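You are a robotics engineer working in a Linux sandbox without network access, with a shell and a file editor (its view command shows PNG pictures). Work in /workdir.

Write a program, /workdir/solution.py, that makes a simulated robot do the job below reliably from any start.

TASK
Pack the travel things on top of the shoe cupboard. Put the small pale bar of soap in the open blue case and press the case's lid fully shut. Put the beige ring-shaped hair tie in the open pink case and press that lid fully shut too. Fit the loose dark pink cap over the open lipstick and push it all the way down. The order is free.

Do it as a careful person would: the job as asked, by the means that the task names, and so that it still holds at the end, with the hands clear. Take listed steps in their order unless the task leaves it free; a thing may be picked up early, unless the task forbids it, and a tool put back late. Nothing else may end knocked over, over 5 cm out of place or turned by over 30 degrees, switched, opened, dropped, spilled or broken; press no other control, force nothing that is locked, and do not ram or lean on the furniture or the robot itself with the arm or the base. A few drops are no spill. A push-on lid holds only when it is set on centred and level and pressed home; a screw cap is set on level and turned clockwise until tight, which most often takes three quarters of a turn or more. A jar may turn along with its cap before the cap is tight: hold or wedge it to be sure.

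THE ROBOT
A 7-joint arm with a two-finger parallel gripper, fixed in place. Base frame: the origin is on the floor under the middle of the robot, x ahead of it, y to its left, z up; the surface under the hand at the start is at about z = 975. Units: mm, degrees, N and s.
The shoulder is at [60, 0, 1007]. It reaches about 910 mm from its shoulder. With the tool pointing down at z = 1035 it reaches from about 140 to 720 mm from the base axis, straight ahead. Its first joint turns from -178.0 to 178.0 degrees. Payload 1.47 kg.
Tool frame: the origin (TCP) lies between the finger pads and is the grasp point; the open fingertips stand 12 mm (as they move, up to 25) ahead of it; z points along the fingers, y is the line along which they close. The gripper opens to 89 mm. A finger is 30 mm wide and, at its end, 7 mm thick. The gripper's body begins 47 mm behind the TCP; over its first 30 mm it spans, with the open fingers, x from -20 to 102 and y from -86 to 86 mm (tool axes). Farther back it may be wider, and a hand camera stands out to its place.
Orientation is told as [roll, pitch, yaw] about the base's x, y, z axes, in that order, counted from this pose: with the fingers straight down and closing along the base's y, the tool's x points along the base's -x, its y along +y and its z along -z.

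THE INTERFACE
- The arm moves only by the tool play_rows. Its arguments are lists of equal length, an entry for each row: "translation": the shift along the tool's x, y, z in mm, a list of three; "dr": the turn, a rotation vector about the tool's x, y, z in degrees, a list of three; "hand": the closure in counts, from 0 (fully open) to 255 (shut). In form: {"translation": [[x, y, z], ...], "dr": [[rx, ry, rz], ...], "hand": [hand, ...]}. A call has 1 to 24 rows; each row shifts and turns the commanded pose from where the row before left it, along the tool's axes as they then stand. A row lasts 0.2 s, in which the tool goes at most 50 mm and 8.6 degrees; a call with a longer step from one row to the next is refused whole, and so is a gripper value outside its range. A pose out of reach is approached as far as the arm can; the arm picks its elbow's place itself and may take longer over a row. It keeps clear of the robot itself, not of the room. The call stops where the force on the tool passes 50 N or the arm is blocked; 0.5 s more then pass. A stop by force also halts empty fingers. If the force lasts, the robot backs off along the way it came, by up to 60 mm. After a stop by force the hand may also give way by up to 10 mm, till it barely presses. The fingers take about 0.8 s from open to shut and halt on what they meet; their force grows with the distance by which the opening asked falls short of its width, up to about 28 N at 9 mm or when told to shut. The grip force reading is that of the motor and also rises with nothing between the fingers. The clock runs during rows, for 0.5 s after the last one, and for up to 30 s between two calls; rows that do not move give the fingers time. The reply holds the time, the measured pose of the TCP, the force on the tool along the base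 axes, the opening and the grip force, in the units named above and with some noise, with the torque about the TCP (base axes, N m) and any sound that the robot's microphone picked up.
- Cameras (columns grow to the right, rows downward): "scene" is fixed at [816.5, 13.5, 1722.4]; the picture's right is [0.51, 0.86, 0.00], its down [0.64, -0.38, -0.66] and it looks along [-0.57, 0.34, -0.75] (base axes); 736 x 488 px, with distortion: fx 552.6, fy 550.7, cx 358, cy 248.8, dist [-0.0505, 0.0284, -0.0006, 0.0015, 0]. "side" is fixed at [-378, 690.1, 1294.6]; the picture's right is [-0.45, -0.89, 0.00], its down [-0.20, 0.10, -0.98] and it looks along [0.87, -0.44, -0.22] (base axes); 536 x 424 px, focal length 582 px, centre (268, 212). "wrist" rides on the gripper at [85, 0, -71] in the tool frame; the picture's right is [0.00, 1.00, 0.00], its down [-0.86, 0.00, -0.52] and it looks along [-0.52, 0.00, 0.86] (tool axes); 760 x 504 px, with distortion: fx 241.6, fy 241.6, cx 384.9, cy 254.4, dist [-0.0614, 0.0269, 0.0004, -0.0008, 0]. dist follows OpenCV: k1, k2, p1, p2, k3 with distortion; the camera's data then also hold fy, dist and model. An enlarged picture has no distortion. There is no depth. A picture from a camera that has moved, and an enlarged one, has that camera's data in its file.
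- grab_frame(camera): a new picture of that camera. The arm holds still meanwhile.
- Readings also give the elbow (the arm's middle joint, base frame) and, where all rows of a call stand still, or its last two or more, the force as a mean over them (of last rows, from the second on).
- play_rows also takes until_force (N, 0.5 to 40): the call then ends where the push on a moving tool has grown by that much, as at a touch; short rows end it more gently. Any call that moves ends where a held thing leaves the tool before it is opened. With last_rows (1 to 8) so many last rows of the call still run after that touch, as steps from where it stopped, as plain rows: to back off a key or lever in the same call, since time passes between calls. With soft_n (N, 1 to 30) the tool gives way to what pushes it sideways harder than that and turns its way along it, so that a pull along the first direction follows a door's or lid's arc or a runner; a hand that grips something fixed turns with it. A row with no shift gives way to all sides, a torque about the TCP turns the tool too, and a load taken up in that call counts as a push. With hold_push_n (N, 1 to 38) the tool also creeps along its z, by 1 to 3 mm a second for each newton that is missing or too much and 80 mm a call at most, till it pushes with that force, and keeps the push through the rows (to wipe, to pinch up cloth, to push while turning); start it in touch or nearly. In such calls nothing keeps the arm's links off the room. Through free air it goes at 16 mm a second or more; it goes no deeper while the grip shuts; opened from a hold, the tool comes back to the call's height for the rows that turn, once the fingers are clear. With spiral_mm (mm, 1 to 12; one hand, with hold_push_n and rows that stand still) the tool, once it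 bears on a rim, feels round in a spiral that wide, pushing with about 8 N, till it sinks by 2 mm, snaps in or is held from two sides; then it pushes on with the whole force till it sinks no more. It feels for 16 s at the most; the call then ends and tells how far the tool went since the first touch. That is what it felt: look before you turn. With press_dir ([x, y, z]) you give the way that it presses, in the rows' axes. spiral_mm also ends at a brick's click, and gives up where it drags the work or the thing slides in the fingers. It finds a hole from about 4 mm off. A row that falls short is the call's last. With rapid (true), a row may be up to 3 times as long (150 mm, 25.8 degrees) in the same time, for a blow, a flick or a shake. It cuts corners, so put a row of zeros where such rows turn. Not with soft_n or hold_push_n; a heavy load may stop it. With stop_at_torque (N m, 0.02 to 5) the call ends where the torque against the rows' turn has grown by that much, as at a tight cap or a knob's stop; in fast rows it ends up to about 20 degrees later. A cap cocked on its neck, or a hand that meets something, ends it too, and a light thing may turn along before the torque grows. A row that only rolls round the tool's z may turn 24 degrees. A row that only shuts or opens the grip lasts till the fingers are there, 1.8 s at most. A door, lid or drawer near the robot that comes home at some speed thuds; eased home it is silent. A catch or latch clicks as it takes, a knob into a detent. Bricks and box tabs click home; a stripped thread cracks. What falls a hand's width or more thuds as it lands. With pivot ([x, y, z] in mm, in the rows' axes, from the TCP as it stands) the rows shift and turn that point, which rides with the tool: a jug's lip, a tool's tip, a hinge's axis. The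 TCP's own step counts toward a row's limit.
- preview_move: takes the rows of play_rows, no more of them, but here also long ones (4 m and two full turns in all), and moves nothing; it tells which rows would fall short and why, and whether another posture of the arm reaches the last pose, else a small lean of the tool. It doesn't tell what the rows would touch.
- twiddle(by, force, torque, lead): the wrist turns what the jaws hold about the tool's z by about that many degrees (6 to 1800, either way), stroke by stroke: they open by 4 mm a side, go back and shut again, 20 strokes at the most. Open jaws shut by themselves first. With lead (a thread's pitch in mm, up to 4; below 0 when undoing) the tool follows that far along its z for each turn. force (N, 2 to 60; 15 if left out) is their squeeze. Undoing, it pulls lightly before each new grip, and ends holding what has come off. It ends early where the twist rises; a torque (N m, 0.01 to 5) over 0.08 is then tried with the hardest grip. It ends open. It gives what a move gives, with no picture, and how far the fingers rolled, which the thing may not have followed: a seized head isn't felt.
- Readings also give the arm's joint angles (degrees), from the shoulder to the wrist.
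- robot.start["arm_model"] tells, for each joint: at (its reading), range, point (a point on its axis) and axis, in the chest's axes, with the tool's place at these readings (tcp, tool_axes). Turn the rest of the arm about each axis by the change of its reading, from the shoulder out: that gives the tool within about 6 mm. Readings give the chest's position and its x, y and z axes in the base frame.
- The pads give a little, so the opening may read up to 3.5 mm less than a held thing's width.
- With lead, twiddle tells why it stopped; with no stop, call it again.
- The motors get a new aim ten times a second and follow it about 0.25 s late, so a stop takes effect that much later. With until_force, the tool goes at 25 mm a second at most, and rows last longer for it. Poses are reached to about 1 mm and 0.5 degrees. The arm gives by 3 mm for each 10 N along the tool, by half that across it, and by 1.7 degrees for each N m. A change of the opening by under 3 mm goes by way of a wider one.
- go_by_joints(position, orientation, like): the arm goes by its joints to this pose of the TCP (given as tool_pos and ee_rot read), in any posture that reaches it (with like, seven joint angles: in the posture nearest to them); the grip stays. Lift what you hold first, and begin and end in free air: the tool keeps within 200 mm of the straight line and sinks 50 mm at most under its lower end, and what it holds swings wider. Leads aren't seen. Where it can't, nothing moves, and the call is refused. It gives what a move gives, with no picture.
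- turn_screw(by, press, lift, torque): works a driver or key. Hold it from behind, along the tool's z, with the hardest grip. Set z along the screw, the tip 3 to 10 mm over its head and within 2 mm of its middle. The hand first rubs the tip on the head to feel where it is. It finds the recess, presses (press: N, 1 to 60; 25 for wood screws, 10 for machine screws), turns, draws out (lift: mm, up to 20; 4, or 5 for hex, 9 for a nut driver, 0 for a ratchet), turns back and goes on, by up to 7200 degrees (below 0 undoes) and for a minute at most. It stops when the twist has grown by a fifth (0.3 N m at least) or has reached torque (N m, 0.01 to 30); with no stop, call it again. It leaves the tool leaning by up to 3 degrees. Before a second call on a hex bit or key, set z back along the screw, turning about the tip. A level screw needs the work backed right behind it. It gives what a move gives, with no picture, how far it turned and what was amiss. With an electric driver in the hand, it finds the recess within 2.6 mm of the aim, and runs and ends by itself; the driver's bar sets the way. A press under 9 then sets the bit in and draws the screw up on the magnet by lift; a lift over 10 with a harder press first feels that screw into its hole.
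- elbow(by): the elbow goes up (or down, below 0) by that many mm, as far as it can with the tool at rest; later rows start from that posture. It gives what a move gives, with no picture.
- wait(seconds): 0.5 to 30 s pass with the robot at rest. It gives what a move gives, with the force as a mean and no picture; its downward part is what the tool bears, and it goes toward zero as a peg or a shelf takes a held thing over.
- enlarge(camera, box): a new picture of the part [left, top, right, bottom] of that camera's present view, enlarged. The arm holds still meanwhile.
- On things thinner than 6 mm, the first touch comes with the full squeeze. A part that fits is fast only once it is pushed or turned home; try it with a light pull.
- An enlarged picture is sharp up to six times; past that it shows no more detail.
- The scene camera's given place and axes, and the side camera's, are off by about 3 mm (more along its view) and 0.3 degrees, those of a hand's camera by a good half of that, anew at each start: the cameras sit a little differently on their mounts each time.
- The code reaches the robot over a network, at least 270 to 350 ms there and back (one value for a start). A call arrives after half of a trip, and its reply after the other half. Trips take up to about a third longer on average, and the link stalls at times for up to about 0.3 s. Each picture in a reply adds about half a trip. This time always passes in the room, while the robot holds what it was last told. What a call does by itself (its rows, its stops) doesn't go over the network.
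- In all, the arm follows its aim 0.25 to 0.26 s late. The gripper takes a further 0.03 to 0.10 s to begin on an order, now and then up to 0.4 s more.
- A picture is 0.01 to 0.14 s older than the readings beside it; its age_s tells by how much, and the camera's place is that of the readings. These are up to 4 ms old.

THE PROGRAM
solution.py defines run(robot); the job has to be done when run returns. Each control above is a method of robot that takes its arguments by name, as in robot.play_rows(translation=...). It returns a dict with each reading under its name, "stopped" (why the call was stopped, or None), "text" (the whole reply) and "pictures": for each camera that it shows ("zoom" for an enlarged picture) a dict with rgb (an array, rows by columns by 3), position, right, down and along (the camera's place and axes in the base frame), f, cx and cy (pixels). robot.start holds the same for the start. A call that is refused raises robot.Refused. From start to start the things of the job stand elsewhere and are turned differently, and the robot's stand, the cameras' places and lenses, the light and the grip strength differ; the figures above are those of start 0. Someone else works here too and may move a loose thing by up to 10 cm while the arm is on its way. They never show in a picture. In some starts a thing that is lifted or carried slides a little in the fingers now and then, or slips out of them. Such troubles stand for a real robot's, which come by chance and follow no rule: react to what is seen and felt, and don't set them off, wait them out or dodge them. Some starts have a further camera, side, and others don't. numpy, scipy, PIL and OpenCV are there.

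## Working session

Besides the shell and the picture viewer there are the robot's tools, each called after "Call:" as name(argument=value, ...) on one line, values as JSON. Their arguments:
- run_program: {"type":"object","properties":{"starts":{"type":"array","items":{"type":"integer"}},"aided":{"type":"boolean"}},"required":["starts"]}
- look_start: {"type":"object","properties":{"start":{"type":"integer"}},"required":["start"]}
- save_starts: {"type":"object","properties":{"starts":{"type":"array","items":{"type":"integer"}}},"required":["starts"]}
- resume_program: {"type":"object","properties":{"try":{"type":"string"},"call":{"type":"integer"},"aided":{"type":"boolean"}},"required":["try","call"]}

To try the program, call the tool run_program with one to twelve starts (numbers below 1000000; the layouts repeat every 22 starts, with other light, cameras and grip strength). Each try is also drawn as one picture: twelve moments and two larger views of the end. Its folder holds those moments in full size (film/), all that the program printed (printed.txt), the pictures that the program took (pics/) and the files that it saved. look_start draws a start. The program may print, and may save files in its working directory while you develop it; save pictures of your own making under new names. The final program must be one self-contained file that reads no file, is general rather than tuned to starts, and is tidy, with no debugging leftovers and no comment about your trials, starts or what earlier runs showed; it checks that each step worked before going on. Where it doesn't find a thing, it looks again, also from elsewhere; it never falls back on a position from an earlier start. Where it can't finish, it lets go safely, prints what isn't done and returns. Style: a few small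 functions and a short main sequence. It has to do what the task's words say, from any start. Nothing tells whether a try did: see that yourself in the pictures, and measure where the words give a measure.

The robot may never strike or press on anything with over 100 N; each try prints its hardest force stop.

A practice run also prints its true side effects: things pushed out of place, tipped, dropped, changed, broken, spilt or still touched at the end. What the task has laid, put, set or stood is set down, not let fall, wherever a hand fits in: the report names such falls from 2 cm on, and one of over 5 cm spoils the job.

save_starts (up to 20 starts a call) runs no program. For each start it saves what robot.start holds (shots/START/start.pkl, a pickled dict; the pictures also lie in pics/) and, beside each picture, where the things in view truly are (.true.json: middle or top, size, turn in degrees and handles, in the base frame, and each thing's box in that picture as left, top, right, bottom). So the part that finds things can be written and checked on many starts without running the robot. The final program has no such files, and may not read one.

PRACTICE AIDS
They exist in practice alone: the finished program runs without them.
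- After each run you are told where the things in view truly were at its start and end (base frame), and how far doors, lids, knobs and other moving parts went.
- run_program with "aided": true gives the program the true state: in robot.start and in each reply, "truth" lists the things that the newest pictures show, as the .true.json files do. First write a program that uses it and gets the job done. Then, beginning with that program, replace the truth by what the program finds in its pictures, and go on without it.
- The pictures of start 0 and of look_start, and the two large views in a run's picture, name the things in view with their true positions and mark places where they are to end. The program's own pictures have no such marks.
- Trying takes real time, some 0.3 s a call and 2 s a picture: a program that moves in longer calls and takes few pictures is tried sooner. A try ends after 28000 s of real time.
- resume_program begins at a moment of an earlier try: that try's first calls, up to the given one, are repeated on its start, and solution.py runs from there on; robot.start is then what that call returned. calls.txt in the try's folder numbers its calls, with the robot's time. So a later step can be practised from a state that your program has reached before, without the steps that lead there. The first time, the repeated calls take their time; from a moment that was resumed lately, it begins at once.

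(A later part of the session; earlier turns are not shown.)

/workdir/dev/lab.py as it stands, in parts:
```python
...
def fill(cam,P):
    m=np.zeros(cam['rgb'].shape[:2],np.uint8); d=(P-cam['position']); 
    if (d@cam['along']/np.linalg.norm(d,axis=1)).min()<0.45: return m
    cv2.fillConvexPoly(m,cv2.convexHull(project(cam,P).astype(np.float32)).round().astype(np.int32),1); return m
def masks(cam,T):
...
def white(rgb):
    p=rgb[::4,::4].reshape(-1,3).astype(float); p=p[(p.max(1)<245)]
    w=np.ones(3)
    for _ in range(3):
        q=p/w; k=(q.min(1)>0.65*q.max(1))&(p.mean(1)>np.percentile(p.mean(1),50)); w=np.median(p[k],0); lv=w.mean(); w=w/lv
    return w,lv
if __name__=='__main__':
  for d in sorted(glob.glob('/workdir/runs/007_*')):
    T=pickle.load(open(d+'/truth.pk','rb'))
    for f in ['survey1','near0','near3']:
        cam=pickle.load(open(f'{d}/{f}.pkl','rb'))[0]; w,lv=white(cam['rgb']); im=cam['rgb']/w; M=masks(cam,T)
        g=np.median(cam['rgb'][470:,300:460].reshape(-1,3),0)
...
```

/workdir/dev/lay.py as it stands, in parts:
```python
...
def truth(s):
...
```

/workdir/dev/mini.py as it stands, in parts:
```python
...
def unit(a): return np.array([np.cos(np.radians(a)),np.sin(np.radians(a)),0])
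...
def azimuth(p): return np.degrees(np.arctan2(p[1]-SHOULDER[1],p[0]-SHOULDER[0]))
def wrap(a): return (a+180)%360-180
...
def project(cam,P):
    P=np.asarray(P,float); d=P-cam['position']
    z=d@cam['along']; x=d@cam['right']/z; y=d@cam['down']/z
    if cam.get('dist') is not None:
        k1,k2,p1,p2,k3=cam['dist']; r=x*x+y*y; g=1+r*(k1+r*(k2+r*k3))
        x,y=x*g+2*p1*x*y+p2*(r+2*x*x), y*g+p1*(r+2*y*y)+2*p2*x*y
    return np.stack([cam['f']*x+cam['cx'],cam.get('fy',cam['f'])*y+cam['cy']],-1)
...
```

View /workdir/dev/t1.png

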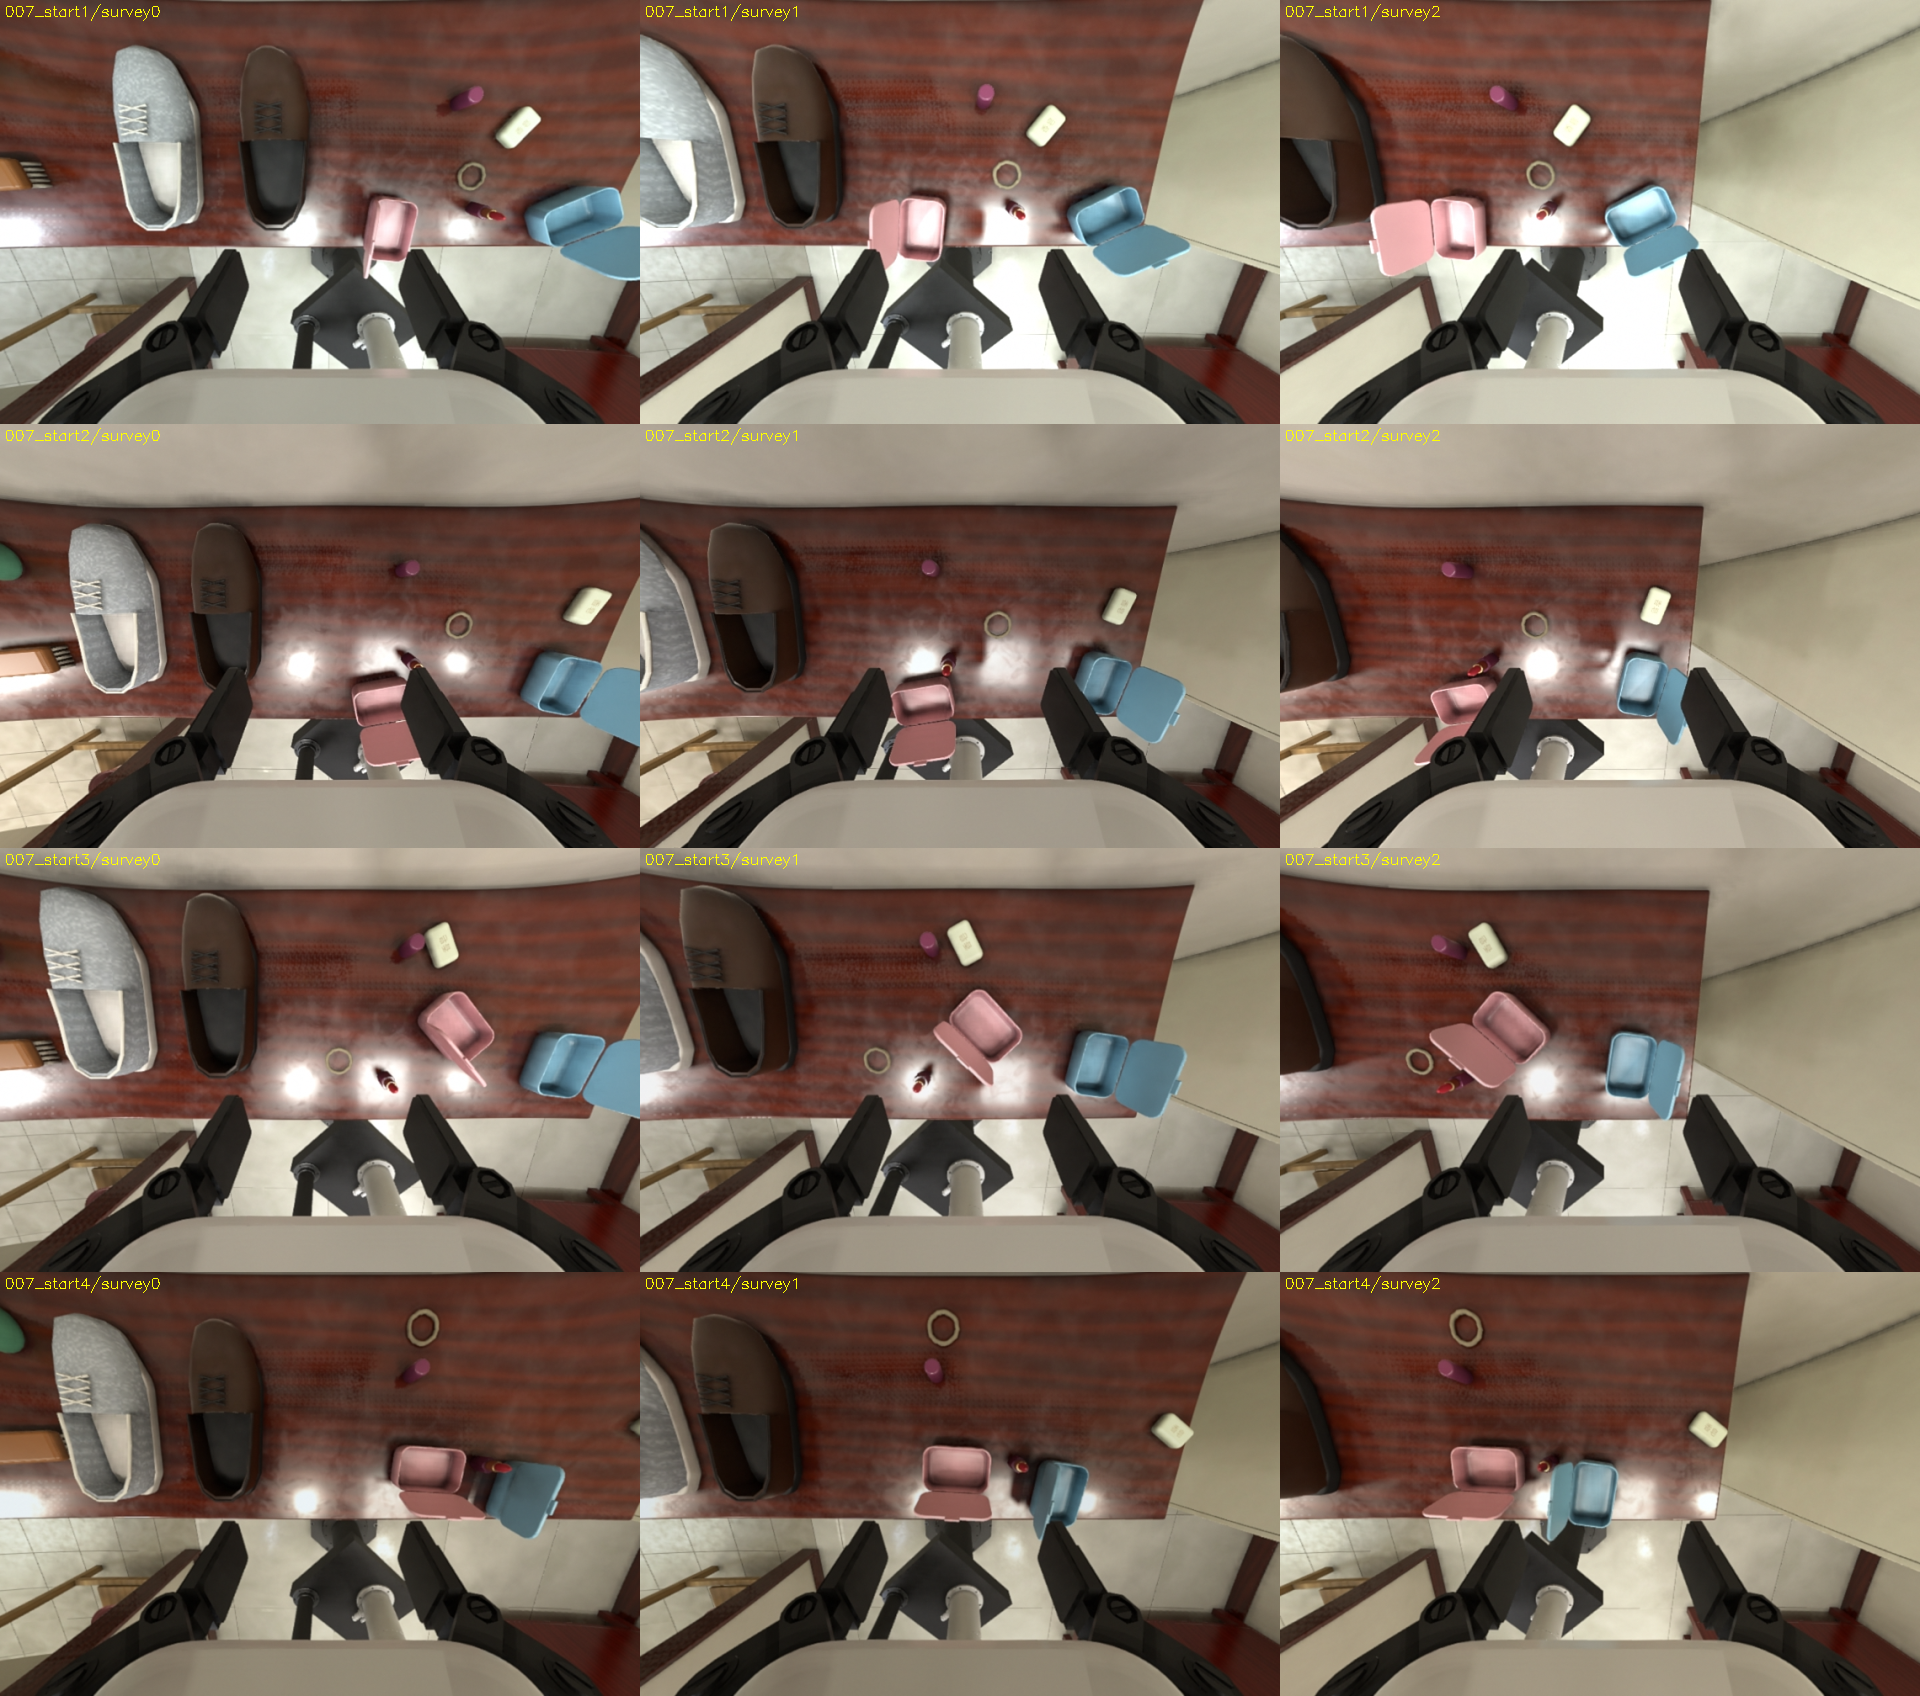

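View /workdir/dev/t2.png

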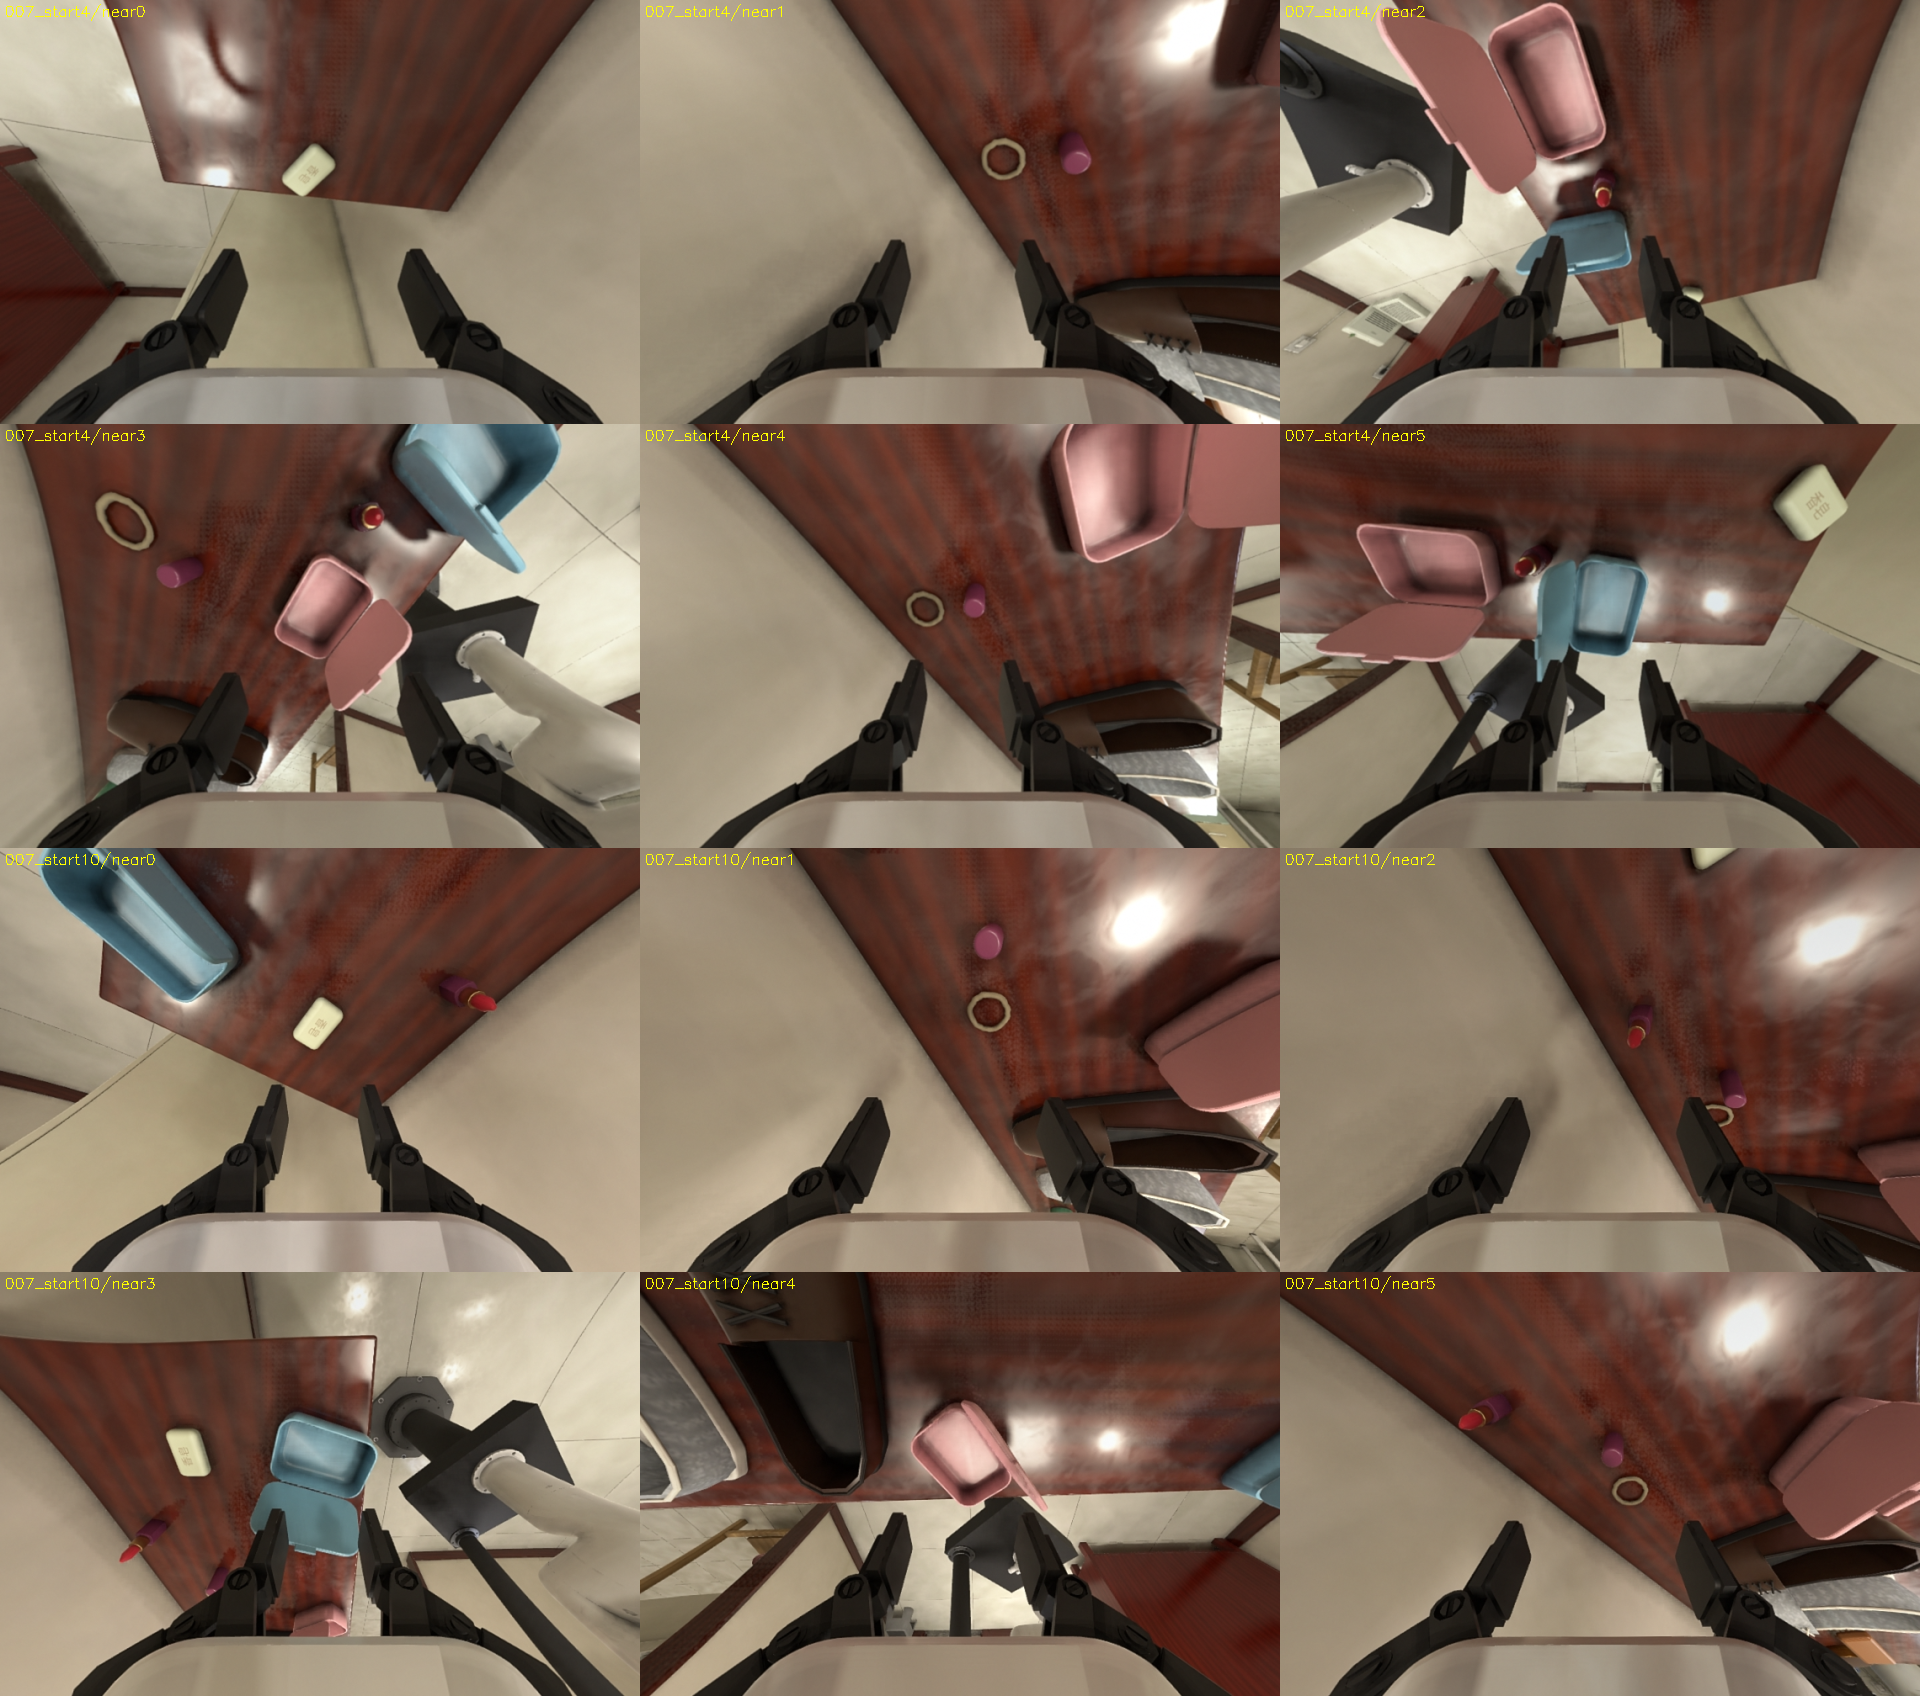

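```bash
cd /workdir; cat > dev/st.py <<'E'
import sys,json,glob; sys.path.insert(0,'/workdir/dev')
from lab import *
def ray(cam,px):
    K=np.array([[cam['f'],0,cam['cx']],[0,cam.get('fy',cam['f']),cam['cy']],[0,0,1]]); x,y=cv2.undistortPoints(np.array([[px]],float),K,np.array(cam['dist'],float))[0,0]
    return np.array(cam['along'])+x*np.array(cam['right'])+y*np.array(cam['down'])
u,v=unit(45),unit(-45)
for s,cor,line,fr in [(2,(1703-1280,507-424),(1900-1280,462-424),(1900-1280,805-424)),(3,(1708-1280,890-848),(1900-1280,886-848),(1900-1280,1212-848))]:
    cam=pickle.load(open(f'runs/007_start{s}/survey2.pkl','rb'))[0]; P=np.array(cam['position']); k=760/640
    d=ray(cam,np.array(cor)*k); c=P+d*(975-P[2])/d[2]; d=ray(cam,np.array(line)*k); w=P+d*((c-P)@u)/(d@u); d=ray(cam,np.array(fr)*k); f=P+d*((w-P)@v)/(d@v)
    print(s,'corner',c@u,c@v,'wardrobe v',w@v,w[2],'front u',f@u)
for s in range(22):
    st=pickle.load(open(f'shots/{s}/start.pkl','rb')); T={}
    for f in glob.glob(f'shots/{s}/pics/*.true.json')+glob.glob(f'shots/{s+22}/pics/*.true.json'):
        for t in json.load(open(f))['things']:
            if 'top' not in t and 'lid' not in t['name'] and 'shoe' not in t['name']: T[t['name'],round(t['centre'][0]/30) if 'case' in t['name'] else 0]=t
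    p=np.array(st['tool_pos']); A=[azimuth(t['centre'])-azimuth(p) for t in T.values()]; R=[np.hypot(t['centre'][0]-60,t['centre'][1]) for t in T.values()]
    print(s,p,st['ee_rot'],round(azimuth(p)),len(T),'az',round(min(A)),round(max(A)),'r',round(min(R)),round(max(R)),'front',[round(wrap(t['yaw']-90-azimuth(t['centre']))) for t in T.values() if 'case' in t['name']],{t['foot_top_z'][0] for t in T.values()})
E
python dev/st.py
```

```text
2 corner 700.1466331188466 358.3322565513348 wardrobe v 502.49413371841746 1064.410025904687 front u 373.7330578687611
3 corner 750.662815862462 358.43099725371275 wardrobe v 628.8232463245771 958.9178430426939 front u 305.3215023559902
0 [ 275.6  278.2 1237.6] [0.0, 0.0, 0.0] 52 6 az -25 16 r 423 620 front [-15, 121] {974.0, 975.0}
1 [ 229.6  223.6 1300.4] [0.0, 0.0, 0.0] 53 5 az -34 1 r 440 603 front [-105, 54] {974.0, 975.0}
2 [ 127.8  293.8 1255.8] [0.0, 0.0, 0.0] 77 6 az -63 -20 r 352 566 front [-1, 110] {974.0, 975.0}
3 [ 201.8  248.8 1311.5] [0.0, 0.0, 0.0] 60 6 az -40 3 r 433 630 front [-42, 106] {974.0, 975.0}
4 [ 105.6  355.3 1196.9] [0.0, 0.0, 0.0] 83 6 az -69 -34 r 473 692 front [-4, -80] {974.0, 975.0}
5 [ 139.9  288.3 1277.7] [0.0, 0.0, 0.0] 75 5 az -45 -8 r 393 633 front [-73, -132] {974.0, 975.0}
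6 [ 343.   188.8 1261.9] [0.0, 0.0, 0.0] 34 6 az -21 23 r 453 587 front [-17, 102] {974.0, 975.0}
7 [  98.3  305.1 1261.1] [0.0, 0.0, 0.0] 83 5 az -45 -24 r 396 646 front [10] {974.0, 975.0}
8 [ 353.1   83.8 1227.8] [0.0, 0.0, 0.0] 16 6 az -1 33 r 443 614 front [-103, 110] {974.0, 975.0}
9 [ 240.8  319.  1288.4] [0.0, 0.0, 0.0] 60 6 az -37 5 r 382 620 front [-144, 6] {974.0, 975.0}
10 [ 281.5  153.2 1307.7] [0.0, 0.0, 0.0] 35 5 az -9 35 r 473 693 front [-90, 101] {974.0, 975.0}
11 [ 345.9  183.3 1255. ] [0.0, 0.0, 0.0] 33 6 az -11 32 r 370 627 front [-76, 148] {974.0, 975.0}
12 [ 288.6  139.2 1274.5] [0.0, 0.0, 0.0] 31 5 az -9 23 r 459 710 front [-144, 77] {974.0, 975.0}
13 [  88.5  307.9 1268. ] [0.0, 0.0, 0.0] 85 6 az -57 -28 r 460 653 front [75, 62] {974.0, 975.0}
14 [ 315.9   52.7 1312.8] [0.0, 0.0, 0.0] 12 6 az 11 45 r 423 631 front [-118, 156] {974.0, 975.0}
15 [ 359.3  291.3 1217.9] [0.0, 0.0, 0.0] 44 6 az -13 20 r 458 657 front [45, 109] {974.0, 975.0}
16 [ 258.3  383.8 1242.8] [0.1, 0.1, 0.0] 63 6 az -46 0 r 429 581 front [-6, 52] {974.0, 975.0}
17 [ 373.5   24.9 1243.5] [0.0, 0.0, 0.0] 5 6 az 18 55 r 400 615 front [140, 79] {974.0, 975.0}
18 [ 388.    52.7 1253.7] [0.0, 0.0, 0.0] 9 5 az 6 48 r 449 624 front [16, -56] {974.0, 975.0}
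19 [ 302.3 -106.1 1293.6] [0.0, 0.0, 0.0] -24 4 az 46 71 r 387 552 front [7] {974.0, 975.0}
20 [ 267.   286.4 1235.4] [0.0, 0.0, 0.0] 54 6 az -23 10 r 386 631 front [-88, 129] {974.0, 975.0}
21 [ 393.5  243.7 1197.2] [0.0, 0.0, 0.0] 36 6 az -29 12 r 402 643 front [53, 80] {974.0, 975.0}
```

```bash
cd /workdir; cat > dev/top1.py <<'E'
import sys,json,glob; sys.path.insert(0,'/workdir/dev')
from lab import *
X,Y=np.meshgrid(np.arange(-300,1000,5.),np.arange(-600,1000,5.)); G=np.dstack([X,Y,X*0+975])
rows=[]
for s in range(0,40):
    st=pickle.load(open(f'shots/{s}/start.pkl','rb')); num=0;den=0; ims=[]
    for n in ['scene','wrist','side']:
        if n not in st['pictures']: continue
        cam=st['pictures'][n]; w,lv=white(cam['rgb']); im=cv2.GaussianBlur(cam['rgb'].astype(np.float32),(0,0),1.2)/w+4
        a=np.log(im[...,0]/im[...,1]); b=np.log(im[...,2]/im[...,1])
        L=((a>0.2)&(b>-0.17-0.1*a)&(b<0.1)).astype(np.float32); V=np.ones_like(L)
        if n=='wrist': V[290:]=0
        d=G-cam['position']; ok=(d@cam['along'])>0.45*np.linalg.norm(d,axis=2); px=project(cam,G).astype(np.float32); px[~ok]=-9
        num=num+cv2.remap(L*V,px,None,1); den=den+cv2.remap(V,px,None,1)
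    m=(num/np.maximum(den,1e-3)>0.6)&(den>.5)
    m2=cv2.morphologyEx(m.astype(np.uint8),cv2.MORPH_OPEN,np.ones((5,5))); m2=cv2.morphologyEx(m2,cv2.MORPH_CLOSE,np.ones((9,9)))
    n,lab=cv2.connectedComponents(m2); near=np.hypot(X-60,Y)<750; k=np.bincount(lab[near&(lab>0)]).argmax()
    P=G[lab==k][:,:2]
    best=min(range(-90,90),key=lambda a:np.ptp(np.percentile(P@unit(a)[:2],[2,98])))
    print(s,len(st['pictures']),best,np.percentile(P@unit(best)[:2],[1,99]).round(),np.percentile(P@unit(best-90)[:2],[1,99]).round(),end=' | ' if s%2==0 else '\n')
    o=np.dstack([num/np.maximum(den,1e-3)*255,(lab==k)*200,den*40]).astype(np.uint8)[::-1].copy(); cv2.putText(o,str(s),(4,16),0,0.5,(0,255,255),1); rows.append(cv2.resize(o,None,fx=.7,fy=.7))
cv2.imwrite('dev/t1.png',np.vstack([np.hstack(rows[i:i+10]) for i in range(0,40,10)]))
E
python dev/top1.py
```

```text
0 3 42 [383. 733.] [-667.  236.] | 1 3 47 [440. 794.] [-352.  371.]
2 3 47 [338. 691.] [-809.  377.] | 3 3 46 [385. 738.] [-579.  350.]
4 3 47 [453. 799.] [-309.  412.] | 5 3 49 [392. 746.] [-832.  338.]
6 3 39 [338. 742.] [-579.  349.] | 7 3 44 [387. 745.] [-560.  347.]
8 3 45 [389. 746.] [-806.  407.] | 9 3 45 [392. 739.] [-438.  336.]
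10 3 44 [433. 793.] [-649.  287.] | 11 3 48 [391. 742.] [-286.  334.]
12 3 45 [435. 788.] [-806.  340.] | 13 3 45 [382. 742.] [-428.  350.]
14 3 45 [385. 742.] [-598.  343.] | 15 3 44 [445. 788.] [-725.  317.]
16 3 44 [381. 734.] [-489.  282.] | 17 3 49 [380. 740.] [-832.  337.]
18 3 43 [383. 739.] [-217.  374.] | 19 3 48 [323. 684.] [-821.  380.]
20 3 45 [389. 739.] [-474.  301.] | 21 3 45 [396. 746.] [-336.  385.]
22 3 46 [388. 742.] [-843.  308.] | 23 3 45 [438. 788.] [-260.  357.]
24 3 48 [327. 688.] [-565.  375.] | 25 3 46 [384. 741.] [-369.  350.]
26 3 47 [442. 794.] [-235.  415.] | 27 3 45 [389. 742.] [-396.  304.]
28 3 46 [337. 695.] [-357.  414.] | 29 3 46 [391. 742.] [-822.  349.]
30 3 38 [370. 725.] [-346.  171.] | 31 3 44 [396. 742.] [-497.  344.]
32 3 89 [227. 432.] [223. 749.] | 33 3 46 [393. 747.] [-753.  310.]
34 3 43 [439. 797.] [-109.  316.] | 35 3 43 [388. 743.] [-438.  338.]
36 3 58 [295. 730.] [-138.  420.] | 37 3 44 [441. 791.] [-602.  334.]
38 3 46 [387. 746.] [-413.  295.] | 39 3 47 [381. 733.] [-836.  322.]
```

View /workdir/dev/t1.png

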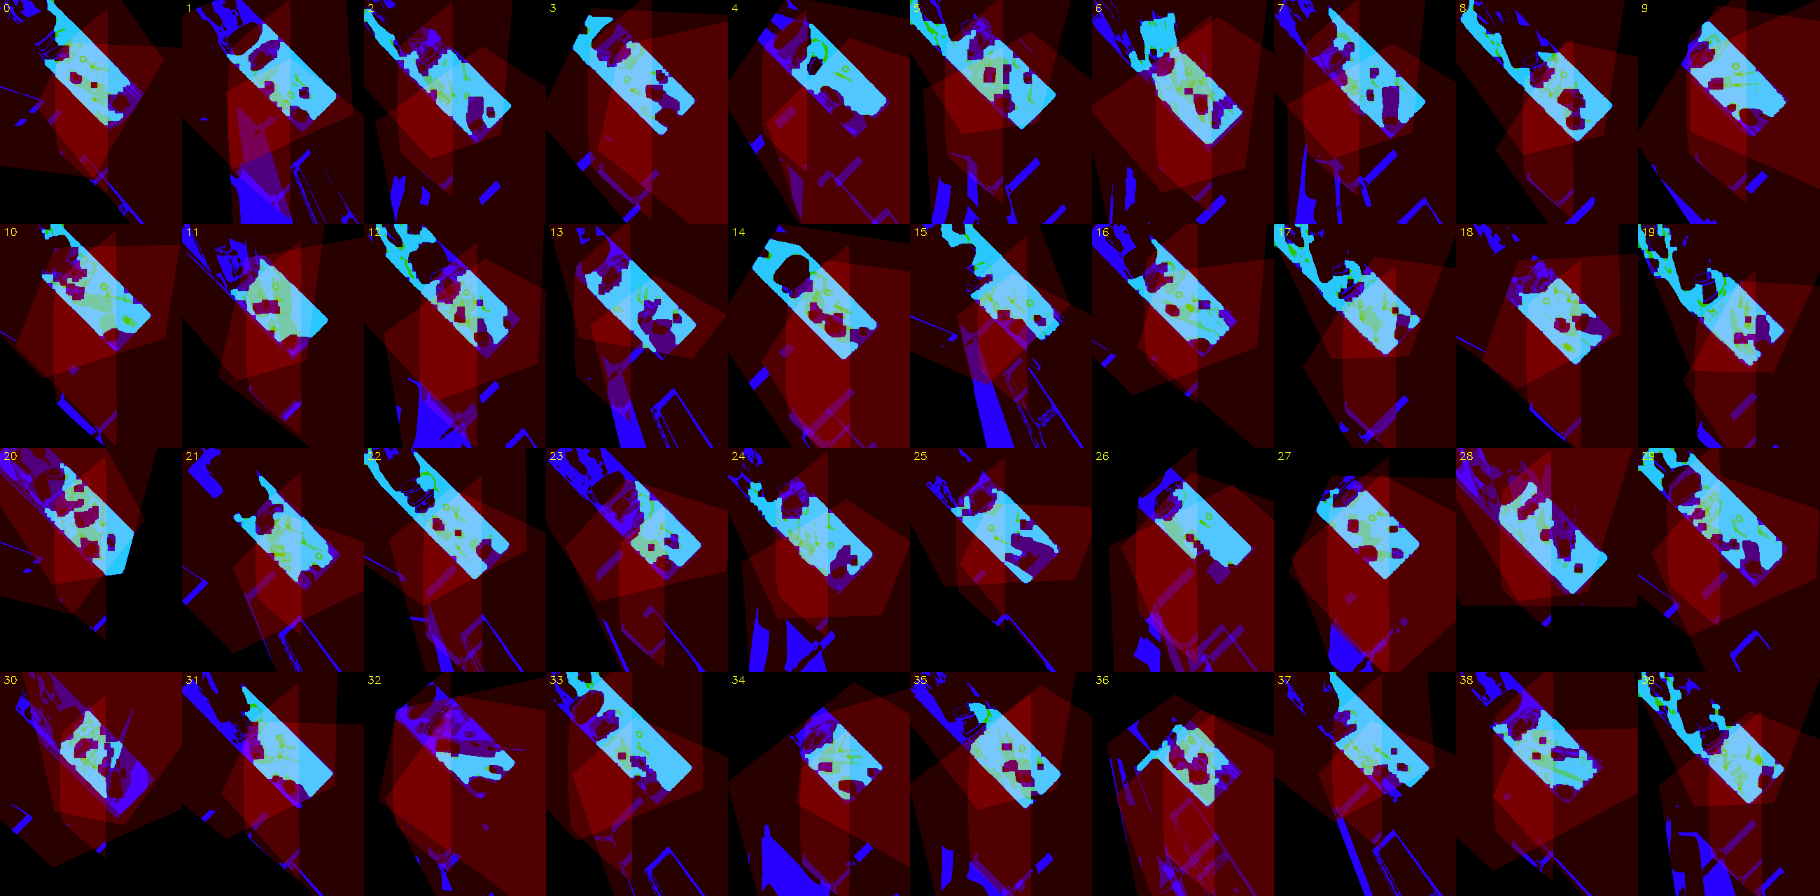

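```bash
cd /workdir; cat > dev/col.py <<'E'
import sys,json,glob; sys.path.insert(0,'/workdir/dev')
from lab import *
D={}
u,v=unit(45),unit(-45)
for d in sorted(glob.glob('/workdir/runs/007_*')):
    T=pickle.load(open(d+'/truth.pk','rb')); cams=[pickle.load(open(f'{d}/{f}.pkl','rb'))[0] for f in ['survey0','survey1','survey2']+[f'near{i}' for i in range(6)] if glob.glob(f'{d}/{f}.pkl')]
    w,_=white(np.vstack([c['rgb'] for c in cams[:3]]))
    for cam in cams:
        im=cv2.GaussianBlur(cam['rgb'].astype(np.float32),(0,0),.8)/w+5; M=masks(cam,T); lg=np.log(im)
        F=np.dstack([lg[...,0]-lg[...,1],lg[...,2]-lg[...,1],lg[...,1]]); allm=sum(M.values())>0
        t=fill(cam,np.array([a*u+b*v+[0,0,975] for a in (450,690) for b in (0,280)]))
        M['wood']=(t>0)&(cv2.dilate(allm.astype(np.uint8),np.ones((15,15)))==0)
        wood=(F[...,0]>.3)&(F[...,1]<0); F[...,2]-=np.median(F[...,2][wood])
        for n,m in M.items():
            m=m.astype(np.uint8); m[280:]=0
            e=cv2.erode(m,np.ones((3,3) if n in('tie','red','base') else (5,5))); p=F[e>0]
            if len(p): D.setdefault(n,[]).append(p[np.random.randint(len(p),size=150 if n!='wood' else 1500)])
C=dict(wood=(90,90,90),pink=(200,160,255),blue=(255,120,0),soap=(255,255,255),tie=(0,255,255),cap=(255,0,255),red=(0,0,255),base=(0,200,0))
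out=[]
for (i,j,r1,r2) in [(0,1,(-.7,1.6),(-.4,.8)),(0,2,(-.7,1.6),(-1.6,2.2)),(1,2,(-.4,.8),(-1.6,2.2))]:
    o=np.zeros((620,640,3),np.uint8)
    for g in np.arange(-2,2.3,.2):
        x=int((g-r1[0])/(r1[1]-r1[0])*640); y=int((r2[1]-g)/(r2[1]-r2[0])*620); cv2.line(o,(x,0),(x,620),(40,40,40)); cv2.line(o,(0,y),(640,y),(40,40,40)); cv2.putText(o,'%.1f'%g,(x,612),0,.35,(255,255,255)); cv2.putText(o,'%.1f'%g,(0,y),0,.35,(255,255,255))
    for n,c in C.items():
        p=np.vstack(D[n]); p=p[np.random.randint(len(p),size=4000 if n!='wood' else 60000)]
        o[np.clip((r2[1]-p[:,j])/(r2[1]-r2[0])*620,0,619).astype(int),np.clip((p[:,i]-r1[0])/(r1[1]-r1[0])*640,0,639).astype(int)]=c
    out.append(o)
for n in C: print(n,np.percentile(np.vstack(D[n]),[5,25,50,75,95],axis=0).T.round(2).tolist())
cv2.imwrite('dev/t1.png',np.hstack(out))
E
python dev/col.py
```

```text
wood [[0.07, 0.31, 0.39, 0.46, 0.57], [-0.14, -0.09, -0.06, -0.02, 0.07], [-0.2, 0.02, 0.11, 0.23, 0.96]]
pink [[0.13, 0.24, 0.31, 0.37, 0.46], [0.03, 0.07, 0.11, 0.12, 0.14], [0.04, 0.44, 0.73, 1.04, 1.29]]
blue [[-0.44, -0.35, -0.28, -0.25, -0.18], [0.12, 0.16, 0.19, 0.21, 0.26], [0.16, 0.48, 0.7, 0.99, 1.25]]
soap [[-0.11, -0.07, -0.06, -0.05, -0.02], [-0.09, -0.06, -0.04, -0.02, 0.05], [0.79, 1.3, 1.41, 1.48, 1.57]]
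tie [[0.03, 0.05, 0.06, 0.1, 0.46], [-0.2, -0.12, -0.11, -0.1, -0.07], [-0.14, 0.59, 0.77, 0.87, 0.97]]
cap [[0.44, 0.57, 0.63, 0.78, 0.87], [0.23, 0.36, 0.4, 0.48, 0.53], [-0.82, -0.45, 0.06, 0.24, 0.43]]
red [[0.4, 0.85, 1.17, 1.3, 1.4], [-0.15, 0.05, 0.17, 0.25, 0.32], [-0.69, -0.45, -0.28, -0.02, 0.42]]
base [[0.38, 0.66, 0.79, 0.87, 0.98], [0.1, 0.29, 0.41, 0.47, 0.55], [-1.19, -0.85, -0.62, -0.33, 0.09]]
```

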